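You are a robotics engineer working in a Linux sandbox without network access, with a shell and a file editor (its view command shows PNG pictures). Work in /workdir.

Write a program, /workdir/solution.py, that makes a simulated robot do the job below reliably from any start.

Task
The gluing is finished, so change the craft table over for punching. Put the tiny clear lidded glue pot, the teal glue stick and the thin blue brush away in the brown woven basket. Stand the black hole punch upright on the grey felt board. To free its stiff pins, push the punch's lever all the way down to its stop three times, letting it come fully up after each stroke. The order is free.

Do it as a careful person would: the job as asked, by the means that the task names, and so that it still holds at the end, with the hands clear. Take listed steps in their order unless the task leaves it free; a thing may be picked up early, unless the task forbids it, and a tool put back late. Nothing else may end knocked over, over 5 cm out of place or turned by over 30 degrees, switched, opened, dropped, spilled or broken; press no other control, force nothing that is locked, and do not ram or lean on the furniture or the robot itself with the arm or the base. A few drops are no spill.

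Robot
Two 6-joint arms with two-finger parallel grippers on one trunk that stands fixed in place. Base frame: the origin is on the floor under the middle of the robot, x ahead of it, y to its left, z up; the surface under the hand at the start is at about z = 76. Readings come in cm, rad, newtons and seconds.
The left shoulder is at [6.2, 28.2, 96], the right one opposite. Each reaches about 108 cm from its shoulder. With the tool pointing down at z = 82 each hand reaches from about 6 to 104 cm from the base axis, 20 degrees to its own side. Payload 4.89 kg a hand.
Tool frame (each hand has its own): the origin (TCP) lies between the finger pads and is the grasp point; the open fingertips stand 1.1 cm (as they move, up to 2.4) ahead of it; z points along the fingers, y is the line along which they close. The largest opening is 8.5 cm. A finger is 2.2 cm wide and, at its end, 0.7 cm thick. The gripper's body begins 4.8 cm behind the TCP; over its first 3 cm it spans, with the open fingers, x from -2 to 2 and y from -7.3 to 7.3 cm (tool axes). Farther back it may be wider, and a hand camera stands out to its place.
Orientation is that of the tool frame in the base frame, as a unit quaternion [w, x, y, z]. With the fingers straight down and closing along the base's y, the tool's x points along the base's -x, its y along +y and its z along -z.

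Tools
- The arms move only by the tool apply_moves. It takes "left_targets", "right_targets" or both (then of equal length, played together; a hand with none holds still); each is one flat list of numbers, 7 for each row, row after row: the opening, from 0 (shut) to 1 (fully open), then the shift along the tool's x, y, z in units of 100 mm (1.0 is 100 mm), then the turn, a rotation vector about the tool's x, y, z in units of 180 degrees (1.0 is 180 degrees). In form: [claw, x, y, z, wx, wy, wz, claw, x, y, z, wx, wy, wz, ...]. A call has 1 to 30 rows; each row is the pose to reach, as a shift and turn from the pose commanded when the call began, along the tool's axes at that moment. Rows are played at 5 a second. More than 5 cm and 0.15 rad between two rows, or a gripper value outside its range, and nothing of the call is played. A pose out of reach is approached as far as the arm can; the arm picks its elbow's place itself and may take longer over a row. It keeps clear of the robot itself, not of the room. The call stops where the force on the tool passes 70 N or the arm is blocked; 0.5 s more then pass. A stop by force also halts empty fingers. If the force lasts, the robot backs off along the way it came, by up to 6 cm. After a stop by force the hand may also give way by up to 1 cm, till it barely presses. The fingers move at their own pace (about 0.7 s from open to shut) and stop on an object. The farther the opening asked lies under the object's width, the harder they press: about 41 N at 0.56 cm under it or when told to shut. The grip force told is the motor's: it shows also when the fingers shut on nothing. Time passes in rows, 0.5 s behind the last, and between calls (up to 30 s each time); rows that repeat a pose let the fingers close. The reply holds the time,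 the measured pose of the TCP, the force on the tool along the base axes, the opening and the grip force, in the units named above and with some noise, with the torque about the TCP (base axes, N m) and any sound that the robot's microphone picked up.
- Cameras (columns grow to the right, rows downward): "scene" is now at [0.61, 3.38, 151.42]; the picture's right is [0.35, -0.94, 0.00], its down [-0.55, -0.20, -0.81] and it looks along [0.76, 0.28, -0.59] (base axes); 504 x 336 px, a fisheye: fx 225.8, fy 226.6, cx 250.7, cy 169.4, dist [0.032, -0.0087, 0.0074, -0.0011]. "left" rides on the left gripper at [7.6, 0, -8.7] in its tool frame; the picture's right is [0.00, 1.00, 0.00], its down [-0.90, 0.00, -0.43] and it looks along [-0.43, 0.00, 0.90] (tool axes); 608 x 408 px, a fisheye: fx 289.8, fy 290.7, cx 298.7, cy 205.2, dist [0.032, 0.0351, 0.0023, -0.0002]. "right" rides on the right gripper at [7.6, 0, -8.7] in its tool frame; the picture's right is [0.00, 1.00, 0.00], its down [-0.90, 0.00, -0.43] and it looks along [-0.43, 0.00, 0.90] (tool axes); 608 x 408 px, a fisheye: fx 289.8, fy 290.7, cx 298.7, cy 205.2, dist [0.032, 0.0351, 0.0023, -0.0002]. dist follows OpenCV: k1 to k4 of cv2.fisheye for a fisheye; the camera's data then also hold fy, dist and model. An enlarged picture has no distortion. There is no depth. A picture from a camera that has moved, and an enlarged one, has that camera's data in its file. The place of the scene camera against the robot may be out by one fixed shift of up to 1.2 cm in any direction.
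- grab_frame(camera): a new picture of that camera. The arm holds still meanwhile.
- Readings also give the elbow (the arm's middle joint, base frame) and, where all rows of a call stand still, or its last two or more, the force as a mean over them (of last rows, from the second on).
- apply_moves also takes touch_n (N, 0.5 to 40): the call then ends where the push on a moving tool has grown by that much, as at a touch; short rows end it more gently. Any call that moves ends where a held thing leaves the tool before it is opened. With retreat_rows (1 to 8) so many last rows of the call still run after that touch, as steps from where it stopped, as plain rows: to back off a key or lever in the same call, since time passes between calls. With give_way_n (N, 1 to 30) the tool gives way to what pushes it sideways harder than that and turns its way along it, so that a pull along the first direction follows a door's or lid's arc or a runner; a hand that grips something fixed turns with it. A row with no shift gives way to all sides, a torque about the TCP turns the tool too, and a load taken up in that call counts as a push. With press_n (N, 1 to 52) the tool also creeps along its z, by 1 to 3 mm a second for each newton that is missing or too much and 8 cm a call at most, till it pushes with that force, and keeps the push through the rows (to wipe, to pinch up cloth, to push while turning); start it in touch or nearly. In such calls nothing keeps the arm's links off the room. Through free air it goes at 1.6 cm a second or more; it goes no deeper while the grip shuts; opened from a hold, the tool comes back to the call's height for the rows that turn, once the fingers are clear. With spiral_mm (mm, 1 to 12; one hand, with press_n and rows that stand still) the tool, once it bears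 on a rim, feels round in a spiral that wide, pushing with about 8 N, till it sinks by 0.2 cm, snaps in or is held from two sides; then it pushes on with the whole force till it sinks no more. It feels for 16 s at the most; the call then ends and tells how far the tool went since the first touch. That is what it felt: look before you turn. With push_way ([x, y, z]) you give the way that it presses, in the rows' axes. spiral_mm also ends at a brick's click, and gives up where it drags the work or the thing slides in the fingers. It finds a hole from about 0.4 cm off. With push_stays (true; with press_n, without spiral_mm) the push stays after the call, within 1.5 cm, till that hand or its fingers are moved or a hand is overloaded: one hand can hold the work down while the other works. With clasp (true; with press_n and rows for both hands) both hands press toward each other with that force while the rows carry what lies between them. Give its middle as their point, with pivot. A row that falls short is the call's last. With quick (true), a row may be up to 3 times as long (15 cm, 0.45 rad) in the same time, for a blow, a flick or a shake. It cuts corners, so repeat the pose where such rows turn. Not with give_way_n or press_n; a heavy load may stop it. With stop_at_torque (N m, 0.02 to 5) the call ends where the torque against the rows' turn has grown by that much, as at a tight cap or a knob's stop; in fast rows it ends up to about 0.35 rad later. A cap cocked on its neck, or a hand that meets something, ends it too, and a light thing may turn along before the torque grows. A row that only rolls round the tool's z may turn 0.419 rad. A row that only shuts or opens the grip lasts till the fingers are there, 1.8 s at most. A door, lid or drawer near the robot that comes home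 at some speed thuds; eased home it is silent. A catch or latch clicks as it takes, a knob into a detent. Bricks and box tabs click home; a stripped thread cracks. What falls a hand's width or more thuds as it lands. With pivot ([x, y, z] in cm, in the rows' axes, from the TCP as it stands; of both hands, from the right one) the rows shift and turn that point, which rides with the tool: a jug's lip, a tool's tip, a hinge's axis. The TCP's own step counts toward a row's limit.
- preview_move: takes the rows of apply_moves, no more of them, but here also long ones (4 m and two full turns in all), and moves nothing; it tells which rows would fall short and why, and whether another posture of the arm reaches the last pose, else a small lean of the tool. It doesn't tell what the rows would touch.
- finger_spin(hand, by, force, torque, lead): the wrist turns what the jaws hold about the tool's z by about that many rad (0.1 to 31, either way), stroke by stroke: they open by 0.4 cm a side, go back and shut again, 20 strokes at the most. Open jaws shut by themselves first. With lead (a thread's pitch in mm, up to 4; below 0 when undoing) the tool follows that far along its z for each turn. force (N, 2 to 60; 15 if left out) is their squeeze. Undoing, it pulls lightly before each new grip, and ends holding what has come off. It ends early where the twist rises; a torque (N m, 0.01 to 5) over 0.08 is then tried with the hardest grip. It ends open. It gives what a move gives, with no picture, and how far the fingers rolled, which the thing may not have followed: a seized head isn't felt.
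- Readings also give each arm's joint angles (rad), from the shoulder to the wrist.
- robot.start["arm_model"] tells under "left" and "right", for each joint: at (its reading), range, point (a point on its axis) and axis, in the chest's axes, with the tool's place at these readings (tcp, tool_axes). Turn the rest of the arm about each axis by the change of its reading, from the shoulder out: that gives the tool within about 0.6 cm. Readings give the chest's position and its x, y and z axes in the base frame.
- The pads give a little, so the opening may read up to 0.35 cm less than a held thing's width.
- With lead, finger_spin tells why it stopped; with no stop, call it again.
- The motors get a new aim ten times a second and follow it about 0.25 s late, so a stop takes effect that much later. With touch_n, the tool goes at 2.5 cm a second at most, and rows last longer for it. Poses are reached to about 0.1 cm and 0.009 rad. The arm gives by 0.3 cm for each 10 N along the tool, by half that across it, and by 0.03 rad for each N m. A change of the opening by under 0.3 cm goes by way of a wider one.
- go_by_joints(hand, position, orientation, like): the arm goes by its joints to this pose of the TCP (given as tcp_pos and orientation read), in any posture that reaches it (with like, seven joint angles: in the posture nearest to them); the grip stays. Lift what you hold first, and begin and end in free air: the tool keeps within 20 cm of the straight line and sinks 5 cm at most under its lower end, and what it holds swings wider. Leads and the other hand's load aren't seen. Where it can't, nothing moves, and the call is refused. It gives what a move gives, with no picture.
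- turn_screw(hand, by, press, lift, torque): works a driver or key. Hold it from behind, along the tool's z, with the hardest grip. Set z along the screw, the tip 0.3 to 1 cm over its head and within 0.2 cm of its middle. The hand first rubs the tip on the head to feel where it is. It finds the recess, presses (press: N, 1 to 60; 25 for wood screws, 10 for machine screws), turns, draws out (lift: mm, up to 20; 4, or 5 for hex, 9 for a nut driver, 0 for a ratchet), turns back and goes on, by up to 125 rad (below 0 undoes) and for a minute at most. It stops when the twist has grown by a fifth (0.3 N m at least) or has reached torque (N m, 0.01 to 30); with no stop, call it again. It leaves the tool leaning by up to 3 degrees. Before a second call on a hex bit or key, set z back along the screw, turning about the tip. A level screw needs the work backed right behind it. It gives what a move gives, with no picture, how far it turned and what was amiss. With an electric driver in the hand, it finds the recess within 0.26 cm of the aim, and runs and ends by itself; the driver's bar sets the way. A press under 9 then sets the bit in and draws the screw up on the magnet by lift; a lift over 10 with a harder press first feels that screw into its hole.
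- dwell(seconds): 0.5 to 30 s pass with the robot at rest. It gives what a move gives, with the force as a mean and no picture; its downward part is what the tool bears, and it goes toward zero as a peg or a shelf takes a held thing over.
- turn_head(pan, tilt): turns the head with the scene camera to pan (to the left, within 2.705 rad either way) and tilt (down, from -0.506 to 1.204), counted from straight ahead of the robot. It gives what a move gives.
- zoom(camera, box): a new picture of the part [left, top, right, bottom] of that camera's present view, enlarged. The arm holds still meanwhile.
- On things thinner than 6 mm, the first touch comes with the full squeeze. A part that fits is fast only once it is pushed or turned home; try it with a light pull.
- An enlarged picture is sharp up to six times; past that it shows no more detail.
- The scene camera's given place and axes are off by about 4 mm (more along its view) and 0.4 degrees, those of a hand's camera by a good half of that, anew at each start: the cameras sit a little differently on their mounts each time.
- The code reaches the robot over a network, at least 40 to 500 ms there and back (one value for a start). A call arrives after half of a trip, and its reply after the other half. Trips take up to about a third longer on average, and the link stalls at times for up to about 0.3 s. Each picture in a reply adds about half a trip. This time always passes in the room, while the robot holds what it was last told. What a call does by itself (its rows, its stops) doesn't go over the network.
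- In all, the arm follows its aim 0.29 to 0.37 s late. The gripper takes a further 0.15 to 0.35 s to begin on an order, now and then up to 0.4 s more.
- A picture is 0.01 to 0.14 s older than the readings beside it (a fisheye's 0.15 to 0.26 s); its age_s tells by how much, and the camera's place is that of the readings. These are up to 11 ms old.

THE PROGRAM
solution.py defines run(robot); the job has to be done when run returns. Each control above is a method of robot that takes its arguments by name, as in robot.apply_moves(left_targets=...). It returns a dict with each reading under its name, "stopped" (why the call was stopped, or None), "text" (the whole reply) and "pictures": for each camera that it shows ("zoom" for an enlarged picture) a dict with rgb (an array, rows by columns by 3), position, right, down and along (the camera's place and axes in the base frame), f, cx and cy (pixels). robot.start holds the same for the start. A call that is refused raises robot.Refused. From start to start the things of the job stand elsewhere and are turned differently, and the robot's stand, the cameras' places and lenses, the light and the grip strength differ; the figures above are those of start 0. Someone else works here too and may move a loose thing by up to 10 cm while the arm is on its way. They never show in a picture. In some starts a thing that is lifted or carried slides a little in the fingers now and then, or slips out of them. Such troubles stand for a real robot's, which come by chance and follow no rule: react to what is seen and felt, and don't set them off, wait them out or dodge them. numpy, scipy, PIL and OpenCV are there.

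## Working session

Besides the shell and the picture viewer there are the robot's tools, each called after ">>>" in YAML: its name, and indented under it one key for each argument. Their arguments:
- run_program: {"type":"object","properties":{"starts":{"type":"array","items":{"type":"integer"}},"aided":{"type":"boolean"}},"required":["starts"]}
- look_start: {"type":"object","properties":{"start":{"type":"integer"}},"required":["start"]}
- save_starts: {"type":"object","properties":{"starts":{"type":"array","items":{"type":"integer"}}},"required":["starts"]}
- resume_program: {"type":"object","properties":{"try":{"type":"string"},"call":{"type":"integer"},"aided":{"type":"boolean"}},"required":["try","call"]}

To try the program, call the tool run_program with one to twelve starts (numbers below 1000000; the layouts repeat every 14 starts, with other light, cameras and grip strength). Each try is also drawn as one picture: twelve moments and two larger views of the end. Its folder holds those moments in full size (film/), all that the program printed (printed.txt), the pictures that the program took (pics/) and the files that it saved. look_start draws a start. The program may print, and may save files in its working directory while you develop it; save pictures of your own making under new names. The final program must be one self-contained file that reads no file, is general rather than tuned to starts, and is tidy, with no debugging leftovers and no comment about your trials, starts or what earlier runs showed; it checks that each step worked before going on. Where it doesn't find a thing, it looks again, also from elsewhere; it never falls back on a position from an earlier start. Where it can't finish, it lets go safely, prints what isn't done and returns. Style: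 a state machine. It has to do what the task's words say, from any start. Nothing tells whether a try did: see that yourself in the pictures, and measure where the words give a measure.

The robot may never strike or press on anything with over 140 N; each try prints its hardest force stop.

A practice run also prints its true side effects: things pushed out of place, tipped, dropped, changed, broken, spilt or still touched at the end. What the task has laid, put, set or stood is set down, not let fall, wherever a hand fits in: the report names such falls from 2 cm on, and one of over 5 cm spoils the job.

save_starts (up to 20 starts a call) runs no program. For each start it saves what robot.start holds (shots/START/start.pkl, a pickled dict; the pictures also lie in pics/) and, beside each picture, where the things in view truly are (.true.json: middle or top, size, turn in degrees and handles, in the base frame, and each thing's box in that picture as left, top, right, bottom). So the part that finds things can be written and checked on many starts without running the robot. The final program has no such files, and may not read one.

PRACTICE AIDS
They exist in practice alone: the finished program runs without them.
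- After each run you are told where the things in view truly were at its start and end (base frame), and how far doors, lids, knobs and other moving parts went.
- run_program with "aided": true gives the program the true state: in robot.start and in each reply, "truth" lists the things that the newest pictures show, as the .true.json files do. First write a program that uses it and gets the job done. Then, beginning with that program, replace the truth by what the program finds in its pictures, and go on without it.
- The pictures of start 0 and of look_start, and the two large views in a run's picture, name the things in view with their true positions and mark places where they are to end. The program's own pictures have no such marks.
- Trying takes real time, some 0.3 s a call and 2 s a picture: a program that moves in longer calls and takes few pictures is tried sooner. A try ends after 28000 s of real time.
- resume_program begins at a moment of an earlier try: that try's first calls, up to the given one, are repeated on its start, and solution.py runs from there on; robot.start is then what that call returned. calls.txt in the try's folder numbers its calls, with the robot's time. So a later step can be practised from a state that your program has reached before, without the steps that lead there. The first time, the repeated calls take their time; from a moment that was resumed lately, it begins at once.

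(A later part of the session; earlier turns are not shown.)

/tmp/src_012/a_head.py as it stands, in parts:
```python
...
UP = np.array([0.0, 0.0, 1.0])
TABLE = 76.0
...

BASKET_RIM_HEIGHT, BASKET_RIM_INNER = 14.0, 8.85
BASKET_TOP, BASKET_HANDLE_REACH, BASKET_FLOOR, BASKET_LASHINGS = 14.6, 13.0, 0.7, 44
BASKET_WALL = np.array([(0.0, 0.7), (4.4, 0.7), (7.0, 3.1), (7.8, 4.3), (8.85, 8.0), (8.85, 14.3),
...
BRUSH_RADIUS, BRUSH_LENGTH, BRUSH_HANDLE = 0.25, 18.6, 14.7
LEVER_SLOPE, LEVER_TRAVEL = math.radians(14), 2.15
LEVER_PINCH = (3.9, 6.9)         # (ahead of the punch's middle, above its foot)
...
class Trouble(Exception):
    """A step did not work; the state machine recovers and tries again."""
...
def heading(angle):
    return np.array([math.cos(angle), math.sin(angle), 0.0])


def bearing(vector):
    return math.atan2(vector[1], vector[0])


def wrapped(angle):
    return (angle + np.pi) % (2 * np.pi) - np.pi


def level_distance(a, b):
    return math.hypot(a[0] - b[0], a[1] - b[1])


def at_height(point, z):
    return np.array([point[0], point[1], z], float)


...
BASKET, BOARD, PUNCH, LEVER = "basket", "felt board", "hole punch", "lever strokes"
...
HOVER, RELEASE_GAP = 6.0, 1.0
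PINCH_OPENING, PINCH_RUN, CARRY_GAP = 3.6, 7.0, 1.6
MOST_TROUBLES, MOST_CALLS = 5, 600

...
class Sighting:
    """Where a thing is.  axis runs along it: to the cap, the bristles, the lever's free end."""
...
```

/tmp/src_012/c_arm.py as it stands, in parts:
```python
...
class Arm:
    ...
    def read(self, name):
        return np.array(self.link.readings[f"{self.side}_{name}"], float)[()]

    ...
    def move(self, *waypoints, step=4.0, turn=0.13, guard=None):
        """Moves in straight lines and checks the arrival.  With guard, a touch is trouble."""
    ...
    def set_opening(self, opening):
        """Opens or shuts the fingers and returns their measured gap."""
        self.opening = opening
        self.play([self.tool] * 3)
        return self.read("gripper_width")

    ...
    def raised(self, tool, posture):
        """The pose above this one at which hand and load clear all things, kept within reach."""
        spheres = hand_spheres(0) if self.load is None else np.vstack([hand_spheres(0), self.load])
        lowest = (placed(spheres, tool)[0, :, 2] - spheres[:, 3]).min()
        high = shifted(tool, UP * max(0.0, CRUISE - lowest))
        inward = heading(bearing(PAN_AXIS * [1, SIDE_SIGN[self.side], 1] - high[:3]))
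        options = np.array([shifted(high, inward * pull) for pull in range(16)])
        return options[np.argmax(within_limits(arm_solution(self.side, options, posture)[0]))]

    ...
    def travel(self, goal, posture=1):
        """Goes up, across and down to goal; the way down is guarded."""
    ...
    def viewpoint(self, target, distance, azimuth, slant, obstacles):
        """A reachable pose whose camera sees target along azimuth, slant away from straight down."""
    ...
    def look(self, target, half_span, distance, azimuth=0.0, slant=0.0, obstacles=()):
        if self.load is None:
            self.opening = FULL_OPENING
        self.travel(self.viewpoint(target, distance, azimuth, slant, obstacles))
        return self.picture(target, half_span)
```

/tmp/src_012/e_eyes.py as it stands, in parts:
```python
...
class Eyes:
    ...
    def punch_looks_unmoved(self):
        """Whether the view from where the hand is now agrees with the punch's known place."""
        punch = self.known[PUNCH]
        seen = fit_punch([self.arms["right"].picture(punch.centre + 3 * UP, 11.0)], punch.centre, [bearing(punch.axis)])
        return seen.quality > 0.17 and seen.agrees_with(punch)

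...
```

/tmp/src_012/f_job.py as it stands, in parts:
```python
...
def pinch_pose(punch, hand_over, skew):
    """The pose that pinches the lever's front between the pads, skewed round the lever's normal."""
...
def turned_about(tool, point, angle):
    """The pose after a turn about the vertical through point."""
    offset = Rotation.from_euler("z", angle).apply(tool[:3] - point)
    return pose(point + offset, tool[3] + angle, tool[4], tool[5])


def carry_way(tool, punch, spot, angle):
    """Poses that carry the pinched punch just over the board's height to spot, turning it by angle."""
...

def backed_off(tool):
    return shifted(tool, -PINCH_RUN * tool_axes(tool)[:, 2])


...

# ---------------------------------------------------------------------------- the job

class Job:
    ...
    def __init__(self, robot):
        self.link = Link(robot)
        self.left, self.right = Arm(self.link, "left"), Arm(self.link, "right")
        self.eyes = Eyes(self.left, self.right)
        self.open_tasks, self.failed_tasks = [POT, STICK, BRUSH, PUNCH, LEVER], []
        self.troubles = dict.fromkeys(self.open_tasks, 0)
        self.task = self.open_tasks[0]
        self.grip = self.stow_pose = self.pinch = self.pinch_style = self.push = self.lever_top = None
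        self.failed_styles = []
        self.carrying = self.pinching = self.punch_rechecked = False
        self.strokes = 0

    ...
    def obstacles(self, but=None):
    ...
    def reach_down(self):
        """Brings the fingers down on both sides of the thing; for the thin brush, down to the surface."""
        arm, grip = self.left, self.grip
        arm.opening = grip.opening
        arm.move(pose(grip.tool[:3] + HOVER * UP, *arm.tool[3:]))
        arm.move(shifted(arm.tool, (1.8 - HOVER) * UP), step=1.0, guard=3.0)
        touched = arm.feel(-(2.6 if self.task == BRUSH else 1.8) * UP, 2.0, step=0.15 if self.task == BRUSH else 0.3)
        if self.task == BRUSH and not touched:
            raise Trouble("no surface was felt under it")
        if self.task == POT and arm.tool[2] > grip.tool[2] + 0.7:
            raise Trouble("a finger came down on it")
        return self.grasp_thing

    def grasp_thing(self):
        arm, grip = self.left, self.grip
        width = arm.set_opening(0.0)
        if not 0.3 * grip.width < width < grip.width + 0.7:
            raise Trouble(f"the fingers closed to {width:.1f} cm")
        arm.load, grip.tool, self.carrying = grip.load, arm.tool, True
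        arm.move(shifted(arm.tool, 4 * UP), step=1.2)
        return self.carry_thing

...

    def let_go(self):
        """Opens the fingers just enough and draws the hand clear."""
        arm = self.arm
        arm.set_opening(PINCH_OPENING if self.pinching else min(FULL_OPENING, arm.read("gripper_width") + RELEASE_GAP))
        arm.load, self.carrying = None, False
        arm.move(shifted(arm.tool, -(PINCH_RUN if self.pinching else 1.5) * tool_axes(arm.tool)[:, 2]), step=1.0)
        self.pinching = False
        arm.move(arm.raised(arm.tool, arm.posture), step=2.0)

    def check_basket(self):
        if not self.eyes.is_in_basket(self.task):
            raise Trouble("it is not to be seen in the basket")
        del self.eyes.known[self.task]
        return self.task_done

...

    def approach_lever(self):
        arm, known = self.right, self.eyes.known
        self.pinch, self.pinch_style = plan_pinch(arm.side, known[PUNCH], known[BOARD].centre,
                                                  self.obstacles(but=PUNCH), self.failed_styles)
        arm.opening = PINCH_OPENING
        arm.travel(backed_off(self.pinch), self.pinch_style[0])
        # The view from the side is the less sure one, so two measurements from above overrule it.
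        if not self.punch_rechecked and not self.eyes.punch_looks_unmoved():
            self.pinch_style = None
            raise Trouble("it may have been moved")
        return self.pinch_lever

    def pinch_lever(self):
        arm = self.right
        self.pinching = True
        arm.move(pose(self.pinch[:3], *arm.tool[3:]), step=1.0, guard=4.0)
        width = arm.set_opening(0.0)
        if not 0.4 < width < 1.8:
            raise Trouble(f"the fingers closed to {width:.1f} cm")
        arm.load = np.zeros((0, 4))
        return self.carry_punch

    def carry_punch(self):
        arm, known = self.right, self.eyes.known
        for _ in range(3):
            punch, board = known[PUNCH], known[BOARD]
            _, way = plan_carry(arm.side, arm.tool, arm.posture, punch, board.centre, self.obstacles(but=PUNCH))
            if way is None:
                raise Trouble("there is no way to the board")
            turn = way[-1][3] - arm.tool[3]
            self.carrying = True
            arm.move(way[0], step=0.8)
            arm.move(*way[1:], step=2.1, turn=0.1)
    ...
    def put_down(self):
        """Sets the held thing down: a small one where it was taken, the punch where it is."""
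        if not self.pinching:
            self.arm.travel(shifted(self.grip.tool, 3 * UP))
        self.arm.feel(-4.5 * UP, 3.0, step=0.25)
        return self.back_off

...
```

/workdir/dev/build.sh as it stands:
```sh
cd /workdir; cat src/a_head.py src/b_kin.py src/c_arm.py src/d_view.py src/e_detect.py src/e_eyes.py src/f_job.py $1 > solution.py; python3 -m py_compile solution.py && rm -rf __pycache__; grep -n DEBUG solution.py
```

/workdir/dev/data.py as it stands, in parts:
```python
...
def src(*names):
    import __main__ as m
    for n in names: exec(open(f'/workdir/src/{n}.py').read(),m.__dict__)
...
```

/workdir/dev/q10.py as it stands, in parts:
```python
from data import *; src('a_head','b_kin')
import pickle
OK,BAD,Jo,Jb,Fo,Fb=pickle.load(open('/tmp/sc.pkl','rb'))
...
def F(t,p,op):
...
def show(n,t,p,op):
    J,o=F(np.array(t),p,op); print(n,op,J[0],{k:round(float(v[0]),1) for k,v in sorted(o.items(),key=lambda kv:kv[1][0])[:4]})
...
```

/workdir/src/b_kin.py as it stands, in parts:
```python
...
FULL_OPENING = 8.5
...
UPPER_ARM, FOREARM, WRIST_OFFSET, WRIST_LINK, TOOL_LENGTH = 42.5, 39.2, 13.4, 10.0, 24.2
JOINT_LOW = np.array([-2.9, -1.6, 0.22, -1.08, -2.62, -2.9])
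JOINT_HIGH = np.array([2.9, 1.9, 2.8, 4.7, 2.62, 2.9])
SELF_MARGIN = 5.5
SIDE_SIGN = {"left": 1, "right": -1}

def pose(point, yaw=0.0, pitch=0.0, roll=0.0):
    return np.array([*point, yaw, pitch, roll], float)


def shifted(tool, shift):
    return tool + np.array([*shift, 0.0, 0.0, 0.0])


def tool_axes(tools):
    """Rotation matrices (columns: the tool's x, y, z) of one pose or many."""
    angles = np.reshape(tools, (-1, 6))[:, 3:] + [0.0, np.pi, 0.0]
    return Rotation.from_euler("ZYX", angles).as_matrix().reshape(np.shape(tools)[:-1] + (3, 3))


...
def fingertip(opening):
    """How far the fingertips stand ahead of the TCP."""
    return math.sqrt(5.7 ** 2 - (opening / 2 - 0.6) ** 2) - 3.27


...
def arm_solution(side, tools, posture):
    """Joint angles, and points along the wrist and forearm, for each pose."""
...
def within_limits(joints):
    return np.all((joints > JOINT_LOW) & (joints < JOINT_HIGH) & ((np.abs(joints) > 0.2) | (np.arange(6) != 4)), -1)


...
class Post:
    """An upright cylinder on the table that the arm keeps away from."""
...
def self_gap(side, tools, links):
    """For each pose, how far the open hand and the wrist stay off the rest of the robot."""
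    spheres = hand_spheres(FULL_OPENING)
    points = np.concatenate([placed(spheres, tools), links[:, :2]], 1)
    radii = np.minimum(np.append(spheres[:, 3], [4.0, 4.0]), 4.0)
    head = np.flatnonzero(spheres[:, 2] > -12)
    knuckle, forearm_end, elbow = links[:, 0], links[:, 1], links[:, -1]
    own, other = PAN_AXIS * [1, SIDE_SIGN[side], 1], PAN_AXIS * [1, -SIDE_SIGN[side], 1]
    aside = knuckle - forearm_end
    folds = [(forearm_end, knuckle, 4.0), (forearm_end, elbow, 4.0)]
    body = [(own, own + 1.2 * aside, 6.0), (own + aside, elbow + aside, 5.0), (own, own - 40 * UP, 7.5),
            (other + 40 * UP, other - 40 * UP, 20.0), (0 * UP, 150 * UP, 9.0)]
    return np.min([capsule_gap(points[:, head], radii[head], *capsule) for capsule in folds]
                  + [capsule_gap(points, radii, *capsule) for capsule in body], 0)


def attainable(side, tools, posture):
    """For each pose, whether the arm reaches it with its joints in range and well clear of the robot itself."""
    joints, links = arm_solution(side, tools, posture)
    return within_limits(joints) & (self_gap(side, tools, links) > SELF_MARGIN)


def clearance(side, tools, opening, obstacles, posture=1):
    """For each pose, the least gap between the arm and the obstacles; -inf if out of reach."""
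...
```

View /workdir/runs/012_start109/film.png

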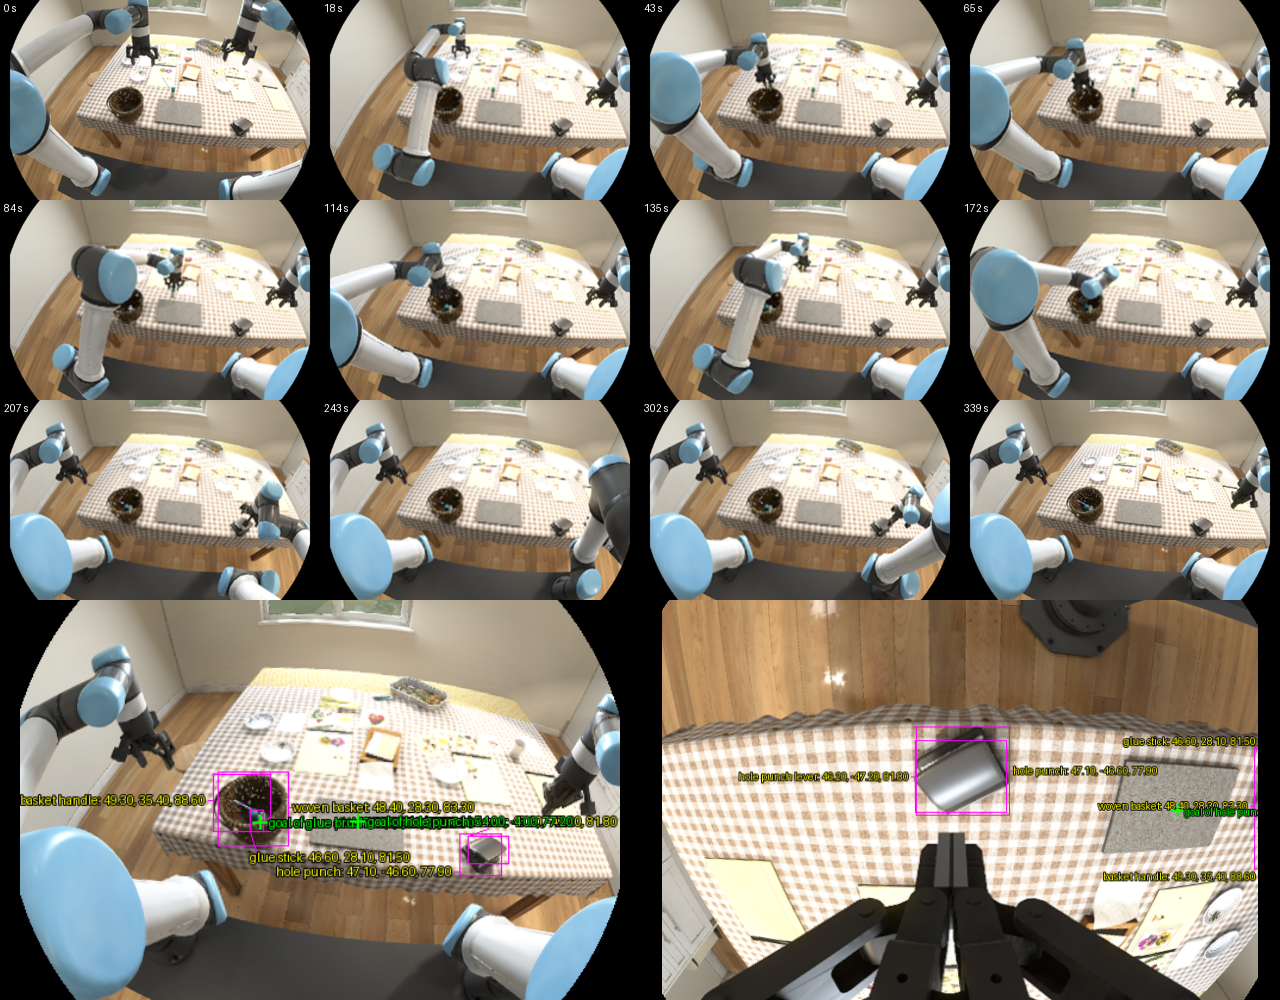

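```bash
cd /workdir; python3 - <<'E'
p='src/f_job.py'; s=open(p).read()
def rep(a,b,n=1):
    global s
    assert s.count(a)==n,(a,s.count(a)); s=s.replace(a,b)
a=s.index('def backed_off'); b=s.index('# ---------------------------------------------------------------------------- the job')
s=s[:a]+'''def backed_off(tool, distance=PINCH_RUN):
    return shifted(tool, -distance * tool_axes(tool)[:, 2])


def lever_way(pinch):
    """Poses along the way by which the hand comes to a pinch and leaves it."""
    return np.array([pinch] + [shifted(backed_off(pinch), rise * UP) for rise in (0, 7, 14, 20)])


def plan_carry(side, tool, posture, punch, spot, obstacles):
    """The cost and poses of the best way to the board; the cost is inf if there is none."""
    best = (np.inf, None)
    for angle in sorted(np.radians(np.arange(-180, 181, 15)), key=abs):
        if abs(angle) > best[0]:
            break
        way = carry_way(tool, punch, spot, angle)
        tools = np.vstack([way, lever_way(shifted(way[-1], -CARRY_GAP * UP))])
        gap = clearance(side, tools, PINCH_OPENING, obstacles, posture).min()
        joints = arm_solution(side, way, posture)[0]
        if gap > 1.0 and np.abs(np.diff(joints, axis=0)).max() < 0.45:
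            cost = abs(angle) + max(0.0, 3.0 - gap) + 2 * max(0.0, 0.6 - np.abs(np.sin(joints[:, 4])).min())
            best = min(best, (cost, way), key=lambda option: option[0])
    return best


def plan_pinch(side, punch, spot, obstacles, failed_styles):
    """The cost, pose and style (posture, hand_over, skew) of the best pinch for taking the punch to spot."""
    best = (np.inf, None, None)
    for skew, hand_over, posture in itertools.product(sorted(SKEWS, key=abs), (1, -1), (1, -1)):
        tool, style = pinch_pose(punch, hand_over, skew), (posture, hand_over, skew)
        failures = sum(failed[:2] == style[:2] and abs(failed[2] - skew) < 0.25 for failed in failed_styles)
        cost = 5 * abs(skew) + 0.2 * (posture < 0) + 3 * failures
        if cost < best[0] and clearance(side, lever_way(tool), PINCH_OPENING, obstacles, posture).min() > 1.2:
            cost += plan_carry(side, tool, posture, punch, spot, obstacles)[0]
            best = min(best, (cost, tool, style), key=lambda option: option[0])
    return best


def slide_way(punch, face, length, angle):
    """Poses that push one face of the punch's base along an arc with two fingertips, and where the punch ends."""
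    yaw = wrapped(bearing(punch.axis) + face * np.pi / 2)
    tip = punch.centre - (PUNCH_HALF_BASE[face % 2] + 1.1) * heading(yaw) + 0.5 * UP
    touching = backed_off(pose(tip, yaw, -0.2), fingertip(SLIDE_OPENING))
    tools, centre = [shifted(touching, -2.0 * heading(yaw)), touching], punch.centre
    for turned in np.arange(length) * angle / length:
        step = heading(yaw + turned)
        tools.append(shifted(turned_about(tools[-1], centre, angle / length), step))
        centre = centre + step
    return np.array(tools), Sighting(centre, heading(bearing(punch.axis) + angle))


def plan_slide(side, punch, spot, obstacles):
    """Poses that slide the punch over the bare strip beside the board till its lever can be pinched."""
    best, strip = (np.inf, None), spot[:2] + BARE_STRIP_MIDDLE
    for face, length, curve in itertools.product(range(4), (7, 12), (0.07, -0.07, 0.0)):
        tools, slid = slide_way(punch, face, length, curve * length)
        astray = np.abs(slid.centre[:2] - strip) > np.maximum(BARE_STRIP_REACH, np.abs(punch.centre[:2] - strip))
        if not astray.any() and clearance(side, tools, SLIDE_OPENING, obstacles).min() > 1.0:
            cost = min(plan_pinch(side, slid, spot, obstacles, [])[0], 20 + level_distance(slid.centre, strip))
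            best = min(best, (cost + 0.1 * length, tools), key=lambda option: option[0])
    if best[1] is None:
        raise Trouble("the lever cannot be reached")
    return best[1]


'''+s[b:]
rep('''        self.failed_styles = []
        self.carrying = self.pinching = self.punch_rechecked = False
''','''        self.way_out = None      # where the hand has to go before it may rise
        self.failed_styles = []
        self.gripping = self.carrying = self.punch_rechecked = False
''')
rep('''        arm, grip = self.left, self.grip
        width = arm.set_opening(0.0)
''','''        arm, grip = self.left, self.grip
        self.gripping = True
        width = arm.set_opening(0.0)
''')
a=s.index('    def let_go(self)'); b=s.index('    def check_basket')
s=s[:a]+'''    def let_go(self):
        """Opens the fingers just enough and draws the hand clear."""
        arm, at_lever = self.arm, self.task == PUNCH
        if self.gripping:
            arm.load, self.gripping, self.carrying = None, False, False
            self.way_out = backed_off(arm.tool, PINCH_RUN if at_lever else 1.5)
            arm.opening = PINCH_OPENING if at_lever else min(FULL_OPENING, arm.read("gripper_width") + RELEASE_GAP)
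            arm.set_opening(arm.opening)
        if self.way_out is not None:
            arm.move(self.way_out, step=1.0)
            self.way_out = None
        arm.move(arm.raised(arm.tool, arm.posture), step=2.0, guard=10.0)

'''+s[b:]
a=s.index('    def approach_lever(self)'); b=s.index('        width = arm.set_opening(0.0)\n        if not 0.4')
s=s[:a]+'''    def approach_lever(self):
        arm, known = self.right, self.eyes.known
        _, self.pinch, style = plan_pinch(arm.side, known[PUNCH], known[BOARD].centre,
                                          self.obstacles(but=PUNCH), self.failed_styles)
        self.pinch_style = style
        if style is None:
            return self.slide_punch
        arm.opening = PINCH_OPENING
        arm.travel(backed_off(self.pinch), style[0])
        # The view from the side is the less sure one, so two measurements from above overrule it.
        if not self.punch_rechecked and not self.eyes.punch_looks_unmoved():
            self.pinch_style = None
            raise Trouble("it may have been moved")
        return self.pinch_lever

    def slide_punch(self):
        """Turns a punch whose lever the hand cannot get in front of."""
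        arm, known = self.right, self.eyes.known
        way = plan_slide(arm.side, known[PUNCH], known[BOARD].centre, self.obstacles(but=PUNCH))
        arm.opening = SLIDE_OPENING
        arm.travel(way[0])
        arm.move(*(way[1:] + arm.tool - way[0]), guard=15.0)
        known[PUNCH].centre = at_height(arm.tool[:3] + 7.0 * heading(arm.tool[3]), TABLE)
        self.way_out = shifted(arm.tool, -1.5 * heading(arm.tool[3]))
        return self.back_off

    def pinch_lever(self):
        arm = self.right
        self.way_out = arm.tool
        arm.move(pose(self.pinch[:3], *arm.tool[3:]), step=1.0, guard=4.0)
        self.gripping = True
'''+s[b:]
rep("        if not self.pinching:\n","        if self.task != PUNCH:\n")
open(p,'w').write(s)

p='src/a_head.py'; s=open(p).read()
rep("BASKET_RIM_HEIGHT, BASKET_RIM_INNER = 14.0, 8.85\n","BASKET_RIM_HEIGHT = 14.0\n")
rep("LEVER_SLOPE,","PUNCH_HALF_BASE = (5.25, 5.75)\nLEVER_SLOPE,")
rep("MOST_TROUBLES, MOST","SKEWS, SLIDE_OPENING = np.arange(-6, 7) / 10, 6.5\nBARE_STRIP_MIDDLE, BARE_STRIP_REACH = (1.0, -38.0), (9.0, 13.0)   # from the board's middle; to either side\nMOST_TROUBLES, MOST")
open(p,'w').write(s)
p='src/c_arm.py'; s=open(p).read()
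rep("np.argmax(within_limits(arm_solution(self.side, options, posture)[0]))","np.argmax(attainable(self.side, options, posture))")
open(p,'w').write(s)
p='dev/harness.py'; s=open(p).read()
rep("pinch_lever ","slide_punch pinch_lever ")
open(p,'w').write(s)
E
grep -n "BASKET_RIM_INNER\|pinching" src/*; cd dev; cat > q12.py <<'E'
from data import *; src('a_head','b_kin','c_arm','d_view','e_detect','e_eyes','f_job')
import time,collections
rng=np.random.default_rng(0); C=collections.Counter()
for i in range(250):
    board=np.array([rng.choice([49,54,59]),rng.choice([-9,-4,1]),77.2]); ob=[Post(board+[0,35,0],13,TABLE+14.6)]
    p=Sighting(at_height(board+[rng.uniform(-11,11),rng.uniform(-52,-23),0],76),heading(rng.uniform(0,2*np.pi)))
    out=f'{board[:2]} {p.centre[:2]} {math.degrees(bearing(p.axis)):.0f}'
    for n in range(4):
        t0=time.time(); c,t,st=plan_pinch('right',p,board,ob,[])
        if st: out+=f' -> {st} {c:.1f}'; break
        try: w=plan_slide('right',p,board,ob)
        except Trouble: n=9; break
        turn=w[-1][3]-w[0][3]; rel=Rotation.from_euler('z',turn).apply(p.centre-w[1][:3])
        p=Sighting(at_height(w[-1][:3]+rel+rng.normal(size=3)*.7,76),heading(bearing(p.axis)+turn*rng.uniform(.7,1))); out+=f' | yaw {w[0][3]:.1f} turn {turn:.1f} {p.centre[:2]} {math.degrees(bearing(p.axis)):.0f} {time.time()-t0:.1f}s'
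    C[n]+=1
    if n>1 or (n and i<60): print(out)
print(C)
E
time python3 q12.py
```

```text
[59. -4.] [ 53.94 -54.81] 6 | yaw 1.7 turn -0.8 [ 56.79 -43.36] -38 0.5s -> (1, 1, np.float64(0.0)) 0.3
[54. -4.] [ 63.57 -32.34] 1 | yaw -1.6 turn -0.8 [ 57.75 -43.37] -35 0.2s -> (1, -1, np.float64(-0.2)) 1.0
[49. -9.] [ 56.32 -38.17] 86 | yaw -1.6 turn 0.5 [ 57.3  -44.58] 107 0.3s -> (-1, 1, np.float64(-0.6)) 4.2
[59. -4.] [ 65.52 -49.31] 19 | yaw 1.9 turn -0.8 [ 65.89 -38.5 ] -23 0.4s | yaw -2.0 turn -0.5 [ 62.11 -44.33] -51 0.4s -> (1, 1, np.float64(0.1)) 0.6
[59. -9.] [ 67.   -32.55] -15 | yaw -1.8 turn -0.8 [ 60.09 -41.07] -61 0.3s -> (1, -1, np.float64(0.0)) 0.0
[59. -9.] [ 64.1  -43.18] 10 | yaw -3.0 turn 0.0 [ 51.89 -45.23] 10 0.6s -> (1, -1, np.float64(-0.2)) 1.8
[59. -9.] [ 53.32 -35.24] 81 | yaw -1.7 turn 0.8 [ 55.02 -46.4 ] 127 0.5s -> (-1, 1, np.float64(-0.3)) 2.2
[49.  1.] [ 38.95 -27.14] 150 | yaw -0.5 turn 0.5 [ 44.19 -29.41] 170 0.4s | yaw -1.7 turn 0.8 [ 46.4  -40.75] -143 0.4s -> (1, 1, np.float64(-0.2)) 2.6
[49. -4.] [ 45.57 -27.15] 114 | yaw -1.2 turn 0.8 [ 54.68 -35.24] 157 0.5s -> (-1, 1, np.float64(0.0)) 1.0
[49. -9.] [ 59.6  -44.43] 2 | yaw -3.1 turn 0.0 [ 52.41 -43.56] 2 0.3s -> (1, 1, np.float64(0.0)) 0.3
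[59.  1.] [ 50.04 -34.22] 71 | yaw -1.9 turn 0.8 [ 51.51 -44.74] 107 0.6s | yaw 0.3 turn 0.8 [ 59.27 -38.02] 153 0.4s -> (-1, 1, np.float64(0.0)) 0.7
[54. -4.] [ 57.41 -29.5 ] 23 | yaw -2.7 turn 0.0 [ 52.23 -32.15] 23 0.5s -> (1, -1, np.float64(-0.5)) 3.2
[49. -9.] [ 54.38 -36.3 ] 50 | yaw -2.3 turn -0.8 [ 43.09 -42.34] 4 0.4s -> (1, 1, np.float64(0.0)) 0.5
[49.  1.] [ 44.47 -28.74] -155 | yaw -1.1 turn 0.5 [ 46.63 -34.16] -131 0.6s -> (1, 1, np.float64(-0.1)) 2.0
[49. -9.] [ 41.86 -41.43] 131
[54.  1.] [ 48.82 -26.91] 62 | yaw -0.5 turn -0.8 [ 56.76 -36.81] 14 0.4s | yaw 1.8 turn -0.8 [ 58.94 -26.04] -30 1.1s -> (1, -1, np.float64(-0.1)) 0.5
[54. -4.] [ 63.6  -44.76] 59 | yaw -2.1 turn -0.5 [ 58.89 -49.64] 38 0.3s | yaw -2.5 turn -0.8 [ 47.61 -53.08] 2 0.5s -> (1, 1, np.float64(0.0)) 0.5
[59.  1.] [ 66.27 -43.47] 55 | yaw 2.5 turn -0.5 [ 61.03 -38.91] 34 0.5s | yaw 2.2 turn -0.8 [ 58.36 -26.21] -7 1.0s -> (1, 1, np.float64(0.5)) 3.0
[59. -4.] [ 63.59 -49.3 ] 52 | yaw 2.5 turn -0.5 [ 60.75 -43.78] 31 0.5s | yaw 2.1 turn -0.8 [ 59.49 -33.21] -16 0.8s -> (1, -1, np.float64(-0.5)) 2.6
[59. -4.] [ 52.9  -34.06] 42 | yaw -0.8 turn 0.0 [ 61.59 -43.44] 42 0.4s | yaw 2.3 turn -0.8 [ 56.35 -32.72] 4 0.8s -> (1, -1, np.float64(-0.6)) 3.5
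[59. -9.] [ 65.19 -47.21] 47 | yaw -2.3 turn 0.8 [ 60.09 -58.15] 85 0.6s | yaw 1.5 turn 0.8 [ 56.35 -46.04] 132 0.7s -> (-1, 1, np.float64(-0.2)) 1.7
[49. -4.] [ 41.38 -49.46] 163 | yaw 1.3 turn -0.5 [ 45.69 -43.17] 137 0.3s | yaw -0.7 turn 0.0 [ 51.08 -48.74] 137 1.1s -> (-1, 1, np.float64(0.0)) 1.2
[59. -9.] [ 68.17 -56.69] 34 | yaw 2.2 turn 0.0 [ 62.75 -47.13] 34 0.3s | yaw 2.2 turn -0.8 [ 60.15 -34.91] -5 0.8s | yaw -1.7 turn -0.8 [ 55.   -46.22] -47 0.4s -> (1, 1, np.float64(0.0)) 0.0
[54.  1.] [ 52.7  -49.82] 68 | yaw 1.2 turn 0.8 [ 53.71 -38.99] 110 0.3s | yaw -1.2 turn 0.8 [ 61.28 -47.31] 148 0.8s -> (-1, 1, np.float64(0.0)) 1.0
[59.  1.] [ 69.13 -50.01] 48 | yaw 2.4 turn -0.8 [ 64.36 -39.97] 3 0.2s | yaw 1.6 turn -0.8 [ 68.93 -28.46] -42 0.5s -> (1, 1, np.float64(0.4)) 2.4
[49. -4.] [ 40.35 -40.14] 133
[59.  1.] [ 55.11 -24.53] 55 | yaw -0.6 turn -0.8 [ 61.41 -34.7 ] 21 0.5s | yaw 1.9 turn -0.5 [ 60.58 -29.07] 1 0.8s | yaw -1.6 turn -0.8 [ 56.61 -39.29] -46 0.4s -> (1, 1, np.float64(0.0)) 0.0
[49. -9.] [ 59.63 -58.82] 9 | yaw 1.7 turn 0.0 [ 56.78 -46.8 ] 9 0.2s | yaw -3.0 turn 0.0 [ 50.65 -47.76] 9 0.7s -> (1, -1, np.float64(-0.1)) 1.0
[49.  1.] [ 59.16 -29.9 ] 94 | yaw -1.5 turn -0.8 [ 56.6  -40.43] 48 0.2s | yaw 2.4 turn -0.8 [ 50.55 -29.83] 12 0.6s -> (1, 1, np.float64(0.0)) 0.8
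[59. -4.] [ 65.89 -51.97] 29 | yaw 2.1 turn 0.0 [ 60.81 -41.05] 29 0.3s | yaw 2.1 turn -0.8 [ 58.12 -29.38] -14 0.9s -> (1, -1, np.float64(-0.4)) 2.3
[54. -9.] [ 44.94 -59.49] 80 | yaw 1.4 turn -0.8 [ 50.63 -49.63] 43 0.2s | yaw 2.3 turn -0.5 [ 47.02 -43.51] 21 0.8s -> (1, 1, np.float64(0.0)) 1.0
Counter({0: 182, 1: 48, 2: 16, 9: 2, 3: 2})
real	1m5.336s
user	1m5.251s
sys	0m0.069s
```

```bash
cd /workdir; sed -i 's/for rise in (0, 7, 14, 20)/for rise in (0, 10)/' src/f_job.py; sed -i 's/for pull in range(16)\])/for pull in sorted(range(-8, 16), key=abs)])/' src/c_arm.py; cd dev; cat > plantest3.py <<'E'
from data import *; src('a_head','b_kin','c_arm','d_view','e_detect','e_eyes','f_job')
import sys
SKEWS=np.arange(-10,11)/10
ob=[Post(np.array([53,36,76.]),13,TABLE+14.6)]; board=np.array([54,-2,77.2])
yaws=range(0,360,15); print(' '*10+''.join(f'{y:5d}' for y in yaws))
for x,y in ((40,-30),(40,-46),(40,-58),(47,-30),(47,-46),(47,-58),(54,-30),(54,-46),(54,-58),(61,-30),(61,-46),(61,-58),(68,-30),(68,-46),(68,-58)):
    out=f'{x:4d} {y:4d} '
    for yaw in yaws:
        st=plan_pinch('right',Sighting(np.array([x,y,76.]),heading(math.radians(yaw))),board,ob,[])[2]; out+=f'{st[2]:5.1f}' if st else '    X'
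    print(out,flush=True)
E
time python3 plantest3.py
```

```text
              0   15   30   45   60   75   90  105  120  135  150  165  180  195  210  225  240  255  270  285  300  315  330  345
  40  -30   0.0  0.0  0.0  0.0  0.0  0.0 -0.1 -0.4 -0.6 -0.9    X    X    X    X -0.8 -0.5 -0.2  0.0  0.0  0.0  0.0  0.0  0.0  0.0
  40  -46   0.0  0.0  0.0  0.0  0.0 -0.3 -0.5 -0.8    X    X    X    X -0.9 -0.6 -0.3  0.1  0.0  0.0  0.0  0.0  0.0  0.0  0.0  0.0
  40  -58   0.0  0.0  0.0 -0.1 -0.4 -0.6 -0.9    X    X    X    X -0.7 -0.5 -0.2  0.0  0.0  0.0  0.0  0.0  0.0  0.0  0.0  0.0  0.0
  47  -30   0.0  0.0  0.0  0.0  0.0  0.0 -0.2 -0.5 -0.8 -0.5 -0.3  0.0 -0.3 -0.5 -0.5 -0.2  0.0  0.0  0.0  0.0  0.0  0.0  0.0  0.0
  47  -46   0.0  0.0  0.0  0.0  0.0 -0.3 -0.6 -0.7 -0.4    X -0.1 -0.4 -0.7 -0.4 -0.1  0.0  0.0  0.0  0.0  0.0  0.0  0.0  0.0  0.0
  47  -58   0.0  0.0  0.0 -0.1 -0.3 -0.6 -0.7  0.4 -0.1 -0.1  0.4 -0.7 -0.3 -0.1  0.0  0.0  0.0  0.0  0.0  0.0  0.0  0.0  0.0  0.0
  54  -30   0.0 -0.1  0.0  0.0  0.0  0.0 -0.3    X -0.7 -0.4 -0.2  0.0 -0.1 -0.4 -0.2  0.0  0.0  0.0  0.0  0.0  0.0  0.0  0.0  0.0
  54  -46   0.0  0.0  0.0  0.0 -0.1 -0.3 -0.6 -0.7 -0.4 -0.1  0.0 -0.2 -0.5 -0.2  0.1  0.0  0.0  0.0  0.0  0.0  0.0  0.0  0.0  0.0
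  54  -58  -0.8    X    X    X    X  0.9 -0.7  0.4 -0.1  0.0 -0.1 -0.3  0.0  0.0  0.0  0.0  0.0  0.0  0.0  0.0  0.0  0.0 -0.2 -0.5
  61  -30  -0.7    X    X    X    X    X    X -0.9 -0.6 -0.4 -0.1  0.0  0.0  0.0  0.0  0.0  0.0  0.0  0.0  0.0  0.0  0.0 -0.1 -0.4
  61  -46   0.9    X    X    X    X    X -0.9 -0.6 -0.4 -0.1  0.0  0.0  0.0  0.0  0.0  0.0  0.0  0.0  0.0  0.0  0.0  0.1  0.4  0.6
  61  -58     X    X    X    X    X  0.9 -0.7  0.4 -0.1  0.0  0.0  0.0  0.0  0.0 -0.1  0.0  0.0  0.0  0.0  0.0  0.2  0.4  0.7    X
  68  -30     X    X    X    X    X    X    X -0.9 -0.6 -0.3 -0.1  0.0  0.0  0.0  0.0  0.0  0.0  0.0  0.0  0.0  0.0  0.2  0.5  0.8
  68  -46     X    X    X    X    X    X -0.9 -0.6 -0.3 -0.1  0.0  0.0  0.0  0.0  0.0  0.1  0.0  0.0  0.0  0.0  0.2  0.4  0.7    X
  68  -58     X    X    X    X    X  0.9 -0.7  0.4 -0.1  0.0  0.0  0.0  0.0  0.0  0.0  0.0  0.0  0.0  0.0  0.1  0.4  0.7    X    X
real	0m36.281s
user	0m36.187s
sys	0m0.076s
```

```bash
cd /workdir/dev; cat > q13.py <<'E'
from q10 import *
src('c_arm','d_view','e_detect','e_eyes','f_job')
for n,t in (('100',[63.94,-57.72,84.25,-2.33,0.14,1.37]),('104',[66.97,-34.49,84.59,-0.84,0.,1.33]),('111',[64.52,-29.27,84.59,-0.85,0,1.33]),('114',[64.82,-57.51,84.35,0.89,-0.12,-1.36]),('103',[38.72,-38.91,84.5,-2.23,.07,-1.34]),('105',[44.44,-17.25,84.55,3.26,-.05,-1.33]),('107',[48.84,-45.26,84.44,2.59,-0.09,-1.35])):
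    t=np.array(t)
    for p in (1,-1):
        if arm_solution('right',t,p)[1][0,0,2]<82: continue
        show(n+f' p{p}',t,p,3.6); show('    up',shifted(t,10*UP),p,3.6); show('    in',backed_off(t,-7),p,3.6)
E
sed -i 's/^from data import \*; src/from data import *; import __main__; src/; s/^import pickle/globals().update({k:v for k,v in __main__.__dict__.items() if not k.startswith("__")}); import pickle/' q10.py; python3 q13.py
```

```text
100 p1 3.6 [-0.58  1.26  0.57  0.47  1.36  1.47] {'hous-fore': 8.2, 'cam-w1': 11.7, 'fing-w1': 12.2, 'cam-fore': 13.8}
    up 3.6 [-0.58  1.18  0.48  0.29  1.36  1.47] {'hous-fore': 8.2, 'cam-w1': 11.7, 'fing-w1': 12.2, 'cam-fore': 12.6}
    in 3.6 [-0.56  1.08  0.99  0.7   1.34  1.47] {'hous-fore': 8.1, 'cam-w1': 11.7, 'fing-w1': 12.2, 'cam-fore': 15.1}
104 p1 3.6 [0.12 1.23 0.61 0.56 2.16 1.41] {'fing-fore': 6.7, 'hous-fore': 6.8, 'cam-w1': 8.2, 'cam-fore': 8.4}
    up 3.6 [0.12 1.15 0.51 0.38 2.16 1.41] {'fing-fore': 4.8, 'hous-fore': 6.5, 'cam-fore': 7.9, 'cam-w1': 8.2}
    in 3.6 [0.07 1.06 1.01 0.79 2.21 1.39] {'hous-fore': 6.6, 'cam-w1': 7.9, 'fing-fore': 8.1, 'cam-fore': 8.2}
111 p1 3.6 [0.19 1.21 0.65 0.56 2.09 1.43] {'hous-fore': 7.1, 'fing-fore': 7.4, 'cam-w1': 8.6, 'cam-fore': 8.8}
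    up 3.6 [0.19 1.13 0.55 0.38 2.09 1.43] {'fing-fore': 5.4, 'hous-fore': 6.9, 'cam-fore': 8.2, 'cam-w1': 8.6}
    in 3.6 [0.14 1.04 1.04 0.8  2.13 1.42] {'hous-fore': 6.9, 'cam-w1': 8.3, 'cam-fore': 8.7, 'fing-fore': 8.9}
114 p1 3.6 [-0.54  1.32  0.45  0.41  1.41 -1.66] {'hous-fore': 8.2, 'cam-w1': 11.3, 'cam-fore': 11.7, 'fing-w1': 12.2}
    up 3.6 [-0.54  1.26  0.32  0.21  1.41 -1.66] {'hous-fore': 8.2, 'cam-fore': 9.8, 'cam-w1': 11.3, 'fing-fore': 12.1}
    in 3.6 [-0.53  1.1   0.93  0.67  1.4  -1.66] {'hous-fore': 8.2, 'cam-w1': 11.3, 'fing-w1': 12.2, 'cam-fore': 13.7}
103 p-1 3.6 [ 0.24  0.25  2.62  0.95 -2.42 -1.23] {'hous-fore': 5.2, 'fing-w1': 6.2, 'fing-fore': 6.6, 'cam-w1': 7.2}
    up 3.6 [ 0.24 -0.13  2.53  0.47 -2.42 -1.23] {'hous-fore': 5.2, 'fing-w1': 6.2, 'fing-fore': 6.6, 'hous-shoulder': 6.9}
    in 3.6 [-0.01  0.32  2.6   1.07 -2.18 -1.33] {'hous-fore': 6.7, 'cam-w1': 8.3, 'cam-fore': 8.6, 'hous-shoulder': 8.9}
105 p1 3.6 [ 0.7   0.71  1.68  1.23  2.5  -1.96] {'hous-fore': 4.8, 'fing-w1': 5.1, 'fing-fore': 5.6, 'cam-w1': 7.5}
    up 3.6 [ 0.7   0.56  1.63  1.02  2.5  -1.96] {'hous-fore': 4.8, 'fing-w1': 5.1, 'fing-fore': 5.6, 'cam-w1': 7.5}
    in 3.6 [ 0.6   0.67  1.86  1.43  2.6  -2.04] {'fing-w1': 3.8, 'hous-fore': 4.3, 'fing-fore': 4.6, 'cam-w1': 7.3}
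107 p1 3.6 [ 0.06  0.69  1.73  1.22  2.48 -1.95] {'hous-fore': 4.9, 'fing-w1': 5.4, 'fing-fore': 5.9, 'cam-w1': 7.6}
    up 3.6 [ 0.06  0.53  1.68  1.01  2.48 -1.95] {'hous-fore': 4.9, 'fing-w1': 5.4, 'fing-fore': 5.8, 'cam-w1': 7.6}
    in 3.6 [-0.05  0.64  1.91  1.41  2.58 -2.03] {'fing-w1': 4.0, 'hous-fore': 4.4, 'fing-fore': 4.8, 'cam-w1': 7.5}
```

```bash
cd /workdir/dev; cat > q14.py <<'E'
from q10 import *
R=[]
for b in BAD:
    J,o=F(b[0],b[1],3.6); o8=F(b[0],b[1],8.5)[1]
    if abs(J[0,4])>2.3 and o['hous-shoulder'][0]>5: R.append([o['fing-w1'][0],o['fing-fore'][0],min(o8['fing-w1'][0],o8['fing-fore'][0]),J[0,3],J[0,4],J[0,5],o['hous-fore'][0]])
R=np.array(R); print(len(R)); print(R[np.argsort(-R[:,2])][:25]); print(np.percentile(R[:,2],[0,10,50,90]))
E
python3 q14.py
```

```text
405
[[ 5.22  5.6   5.22  3.83  2.72 -0.96  3.22]
 [ 5.21  5.6   5.21  3.86  2.72  2.2   3.08]
 [ 5.2   5.53  5.2   3.99  2.72 -0.97  2.58]
 [ 5.19  5.52  5.19  3.99  2.72 -0.98  2.6 ]
 [ 5.18  5.55  5.18  3.95  2.72  2.18  2.77]
 [ 5.17  5.55  5.17  3.85  2.72  2.18  3.1 ]
 [ 5.16  5.55  5.16  3.93  2.72  2.19  2.82]
 [ 5.15  5.31  5.15  4.1   2.72 -0.98  2.03]
 [ 5.14  5.29  5.14  4.1   2.73  2.19  1.98]
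 [ 5.1   5.36  5.1   4.05  2.73 -0.97  2.24]
 [ 5.09  5.34  5.09  4.05  2.73 -0.97  2.21]
 [ 5.09  5.49  5.09  3.88  2.73 -0.96  2.95]
 [ 5.07  5.48  5.07  3.69  2.74  2.2   3.35]
 [ 5.07  5.39  5.07  4.01  2.74  2.2   2.38]
 [ 5.06  5.44  5.06  3.95  2.73 -0.95  2.64]
 [ 5.05  5.41  5.05  3.97  2.74  2.2   2.52]
 [ 5.05  5.39  5.05  3.99  2.74  2.2   2.45]
 [ 5.05  5.45  5.05  3.91  2.74 -0.94  2.78]
 [ 5.05  5.34  5.05  4.02  2.74 -0.94  2.29]
 [ 5.05  5.37  5.05  4.    2.74  2.19  2.4 ]
 [ 5.04  5.23  5.04  4.09  2.72  2.12  2.08]
 [ 5.04  5.12  5.04  4.14  2.71  2.06  1.89]
 [ 5.04  5.27  5.04  4.06  2.74  2.19  2.1 ]
 [ 5.04  5.45  5.04  3.89  2.74 -0.93  2.84]
 [ 5.04  5.44  5.04  3.91  2.74 -0.93  2.78]]
[1.39 1.71 1.97 4.99]
```

```bash
cd /workdir; python3 - <<'E'
def rep(a,b,n=1):
    global s
    assert s.count(a)==n,(a,s.count(a)); s=s.replace(a,b)
p='src/b_kin.py'; s=open(p).read()
rep("SELF_MARGIN = 5.5\n","")
rep("-1.08, -2.62,","-1.08, -2.55,"); rep("4.7, 2.62,","4.7, 2.55,")
rep('''how far the open hand and the wrist stay off the rest of the robot."""''','''how far the open hand and the wrist stay outside wide capsules round the rest of the robot."""''')
rep('''[(forearm_end, knuckle, 4.0), (forearm_end, elbow, 4.0)]''','''[(forearm_end, knuckle, 8.5), (forearm_end, elbow, 8.5)]''')
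rep('''[(own, own + 1.2 * aside, 6.0), (own + aside, elbow + aside, 5.0), (own, own - 40 * UP, 7.5),
            (other + 40 * UP, other - 40 * UP, 20.0), (0 * UP, 150 * UP, 9.0)]''','''[(own, own + 1.2 * aside, 11.5), (own + aside, elbow + aside, 10.5), (own, own - 40 * UP, 13.0),
            (other + 40 * UP, other - 40 * UP, 26.0), (0 * UP, 150 * UP, 15.0)]''')
rep("> SELF_MARGIN","> 0")
open(p,'w').write(s)
p='src/c_arm.py'; s=open(p).read()
rep('''        if self.load is None:
            self.opening = FULL_OPENING
        self.travel(self.viewpoint(target, distance, azimuth, slant, obstacles))
''','''        self.travel(self.viewpoint(target, distance, azimuth, slant, obstacles))
        if self.load is None and self.opening < FULL_OPENING:
            self.set_opening(FULL_OPENING)
''')
open(p,'w').write(s)
p='src/f_job.py'; s=open(p).read()
rep('''    """Poses along the way by which the hand comes to a pinch and leaves it."""
    return np.array([pinch] + [shifted(backed_off(pinch), rise * UP) for rise in (0, 10)])''','''    """The corners of the way by which the hand leaves a pinch; it comes the same way."""
    return np.array([pinch, backed_off(pinch), shifted(backed_off(pinch), 5 * UP)])''')
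rep('''        self.way_out = None      # where the hand has to go before it may rise
''','''        self.way_out = []        # where the hand has to go before it may rise
''')
rep('''            self.way_out = backed_off(arm.tool, PINCH_RUN if at_lever else 1.5)
            arm.opening = PINCH_OPENING if at_lever else min(FULL_OPENING, arm.read("gripper_width") + RELEASE_GAP)
            arm.set_opening(arm.opening)
        if self.way_out is not None:
            arm.move(self.way_out, step=1.0)
            self.way_out = None
''','''            self.way_out = list(lever_way(arm.tool)[1:]) if at_lever else [backed_off(arm.tool, 1.5)]
            arm.set_opening(PINCH_OPENING if at_lever else min(FULL_OPENING, arm.read("gripper_width") + RELEASE_GAP))
        while self.way_out:
            arm.move(self.way_out[0], step=1.0)
            del self.way_out[0]
''')
rep('''        arm.travel(backed_off(self.pinch), style[0])
''','''        arm.travel(lever_way(self.pinch)[-1], style[0])
        self.pinch = pose(self.pinch[:3], *arm.tool[3:])
        self.way_out = [arm.tool]
        arm.move(backed_off(self.pinch), step=1.0, guard=6.0)
''')
rep('''        self.way_out = arm.tool
        arm.move(pose(self.pinch[:3], *arm.tool[3:]), step=1.0, guard=4.0)
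''','''        self.way_out = list(lever_way(self.pinch)[1:])
        arm.move(self.pinch, step=1.0, guard=4.0)
''')
rep("self.way_out = shifted(arm.tool, -1.5 * heading(arm.tool[3]))","self.way_out = [shifted(arm.tool, -1.5 * heading(arm.tool[3]))]")
open(p,'w').write(s)
E
cd dev; (python3 plantest3.py > /tmp/m3.txt &); python3 q12.py | tail -22; cat /tmp/m3.txt
```

```text
[54. -4.] [ 63.57 -32.34] 1 | yaw -1.6 turn -0.8 [ 57.75 -43.37] -35 0.2s -> (1, 1, np.float64(0.0)) 0.0
[59. -4.] [ 65.52 -49.31] 19 | yaw -2.8 turn 0.0 [ 53.85 -53.98] 19 0.8s -> (1, 1, np.float64(0.0)) 1.0
[59. -9.] [ 62.78 -55.21] -21 | yaw 1.2 turn -0.5 [ 66.99 -50.93] -48 0.3s -> (1, 1, np.float64(0.4)) 2.3
[59. -9.] [ 67.   -32.55] -15 | yaw -1.8 turn -0.5 [ 63.98 -37.98] -42 0.2s -> (1, -1, np.float64(-0.1)) 0.5
[59. -9.] [ 64.1  -43.18] 10 | yaw -3.0 turn 0.0 [ 51.89 -45.23] 10 1.0s -> (1, 1, np.float64(0.0)) 0.8
[49. -4.] [ 41.38 -49.46] 163 | yaw 1.3 turn -0.5 [ 45.69 -43.17] 137 0.3s | yaw -0.7 turn 0.0 [ 51.08 -48.74] 137 1.4s -> (-1, 1, np.float64(0.0)) 1.2
[49. -4.] [ 39.55 -31.59] 150
Counter({0: 235, 1: 13, 2: 1, 9: 1})
              0   15   30   45   60   75   90  105  120  135  150  165  180  195  210  225  240  255  270  285  300  315  330  345
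  40  -30   0.0  0.0  0.0  0.0  0.0  0.0  0.0  0.2 -0.5 -0.8    X    X    X    X -0.8 -0.5 -0.2  0.0  0.0  0.0  0.0  0.0  0.0  0.0
  40  -46   0.0  0.0  0.0  0.0  0.0 -0.2 -0.4 -0.7    X    X    X    X -0.9 -0.6 -0.3  0.0  0.0  0.0  0.0  0.0  0.0  0.0  0.0  0.0
  40  -58   0.0  0.0  0.0  0.0 -0.3 -0.5 -0.8  0.3    X    X    X -0.7 -0.4 -0.2  0.0  0.0  0.0  0.0  0.0  0.0  0.0  0.0  0.0  0.0
  47  -30   0.0  0.0  0.0  0.0  0.0  0.0 -0.1 -0.3 -0.8 -0.5 -0.2  0.0 -0.3 -0.5 -0.5 -0.2  0.0  0.0  0.0  0.0  0.0  0.0  0.0  0.0
  47  -46   0.0  0.0  0.0  0.0  0.0 -0.2 -0.5 -0.7 -0.4 -0.1 -0.1 -0.4 -0.7 -0.4 -0.1  0.0  0.0  0.0  0.0  0.0  0.0  0.0  0.0  0.0
  47  -58   0.0  0.0  0.0  0.0  0.2 -0.5 -0.6 -0.3 -0.1 -0.1  0.4 -0.7 -0.3  0.1  0.0  0.0  0.0  0.0  0.0  0.0  0.0  0.0  0.0  0.0
  54  -30   0.0  0.0  0.0  0.0  0.0  0.0 -0.2 -0.4 -0.7 -0.4 -0.1  0.0 -0.1 -0.4 -0.2  0.0  0.0  0.0  0.0  0.0  0.0  0.0  0.0  0.0
  54  -46   0.0  0.0  0.0  0.0  0.0 -0.2 -0.5 -0.6 -0.3 -0.1  0.0 -0.3 -0.5 -0.2  0.1  0.0  0.0  0.0  0.0  0.0  0.0  0.0  0.0  0.0
  54  -58   0.0  0.0  0.0  0.0  0.2 -0.5 -0.6 -0.3 -0.1  0.0 -0.1 -0.3  0.0  0.0  0.0  0.0  0.0  0.0  0.0  0.0  0.0  0.0 -0.1 -0.2
  61  -30  -0.6 -0.9    X  0.4 -0.1  0.0 -0.2 -0.5 -0.6 -0.3 -0.1  0.0  0.0  0.0  0.0  0.0  0.0  0.0  0.0  0.0  0.0  0.0 -0.1 -0.4
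  61  -46   0.9 -0.6 -0.2  0.0  0.0 -0.2 -0.5 -0.6 -0.3  0.0  0.0  0.0  0.0  0.0  0.0  0.1  0.0  0.0  0.0  0.0  0.0  0.0 -0.3  0.6
```

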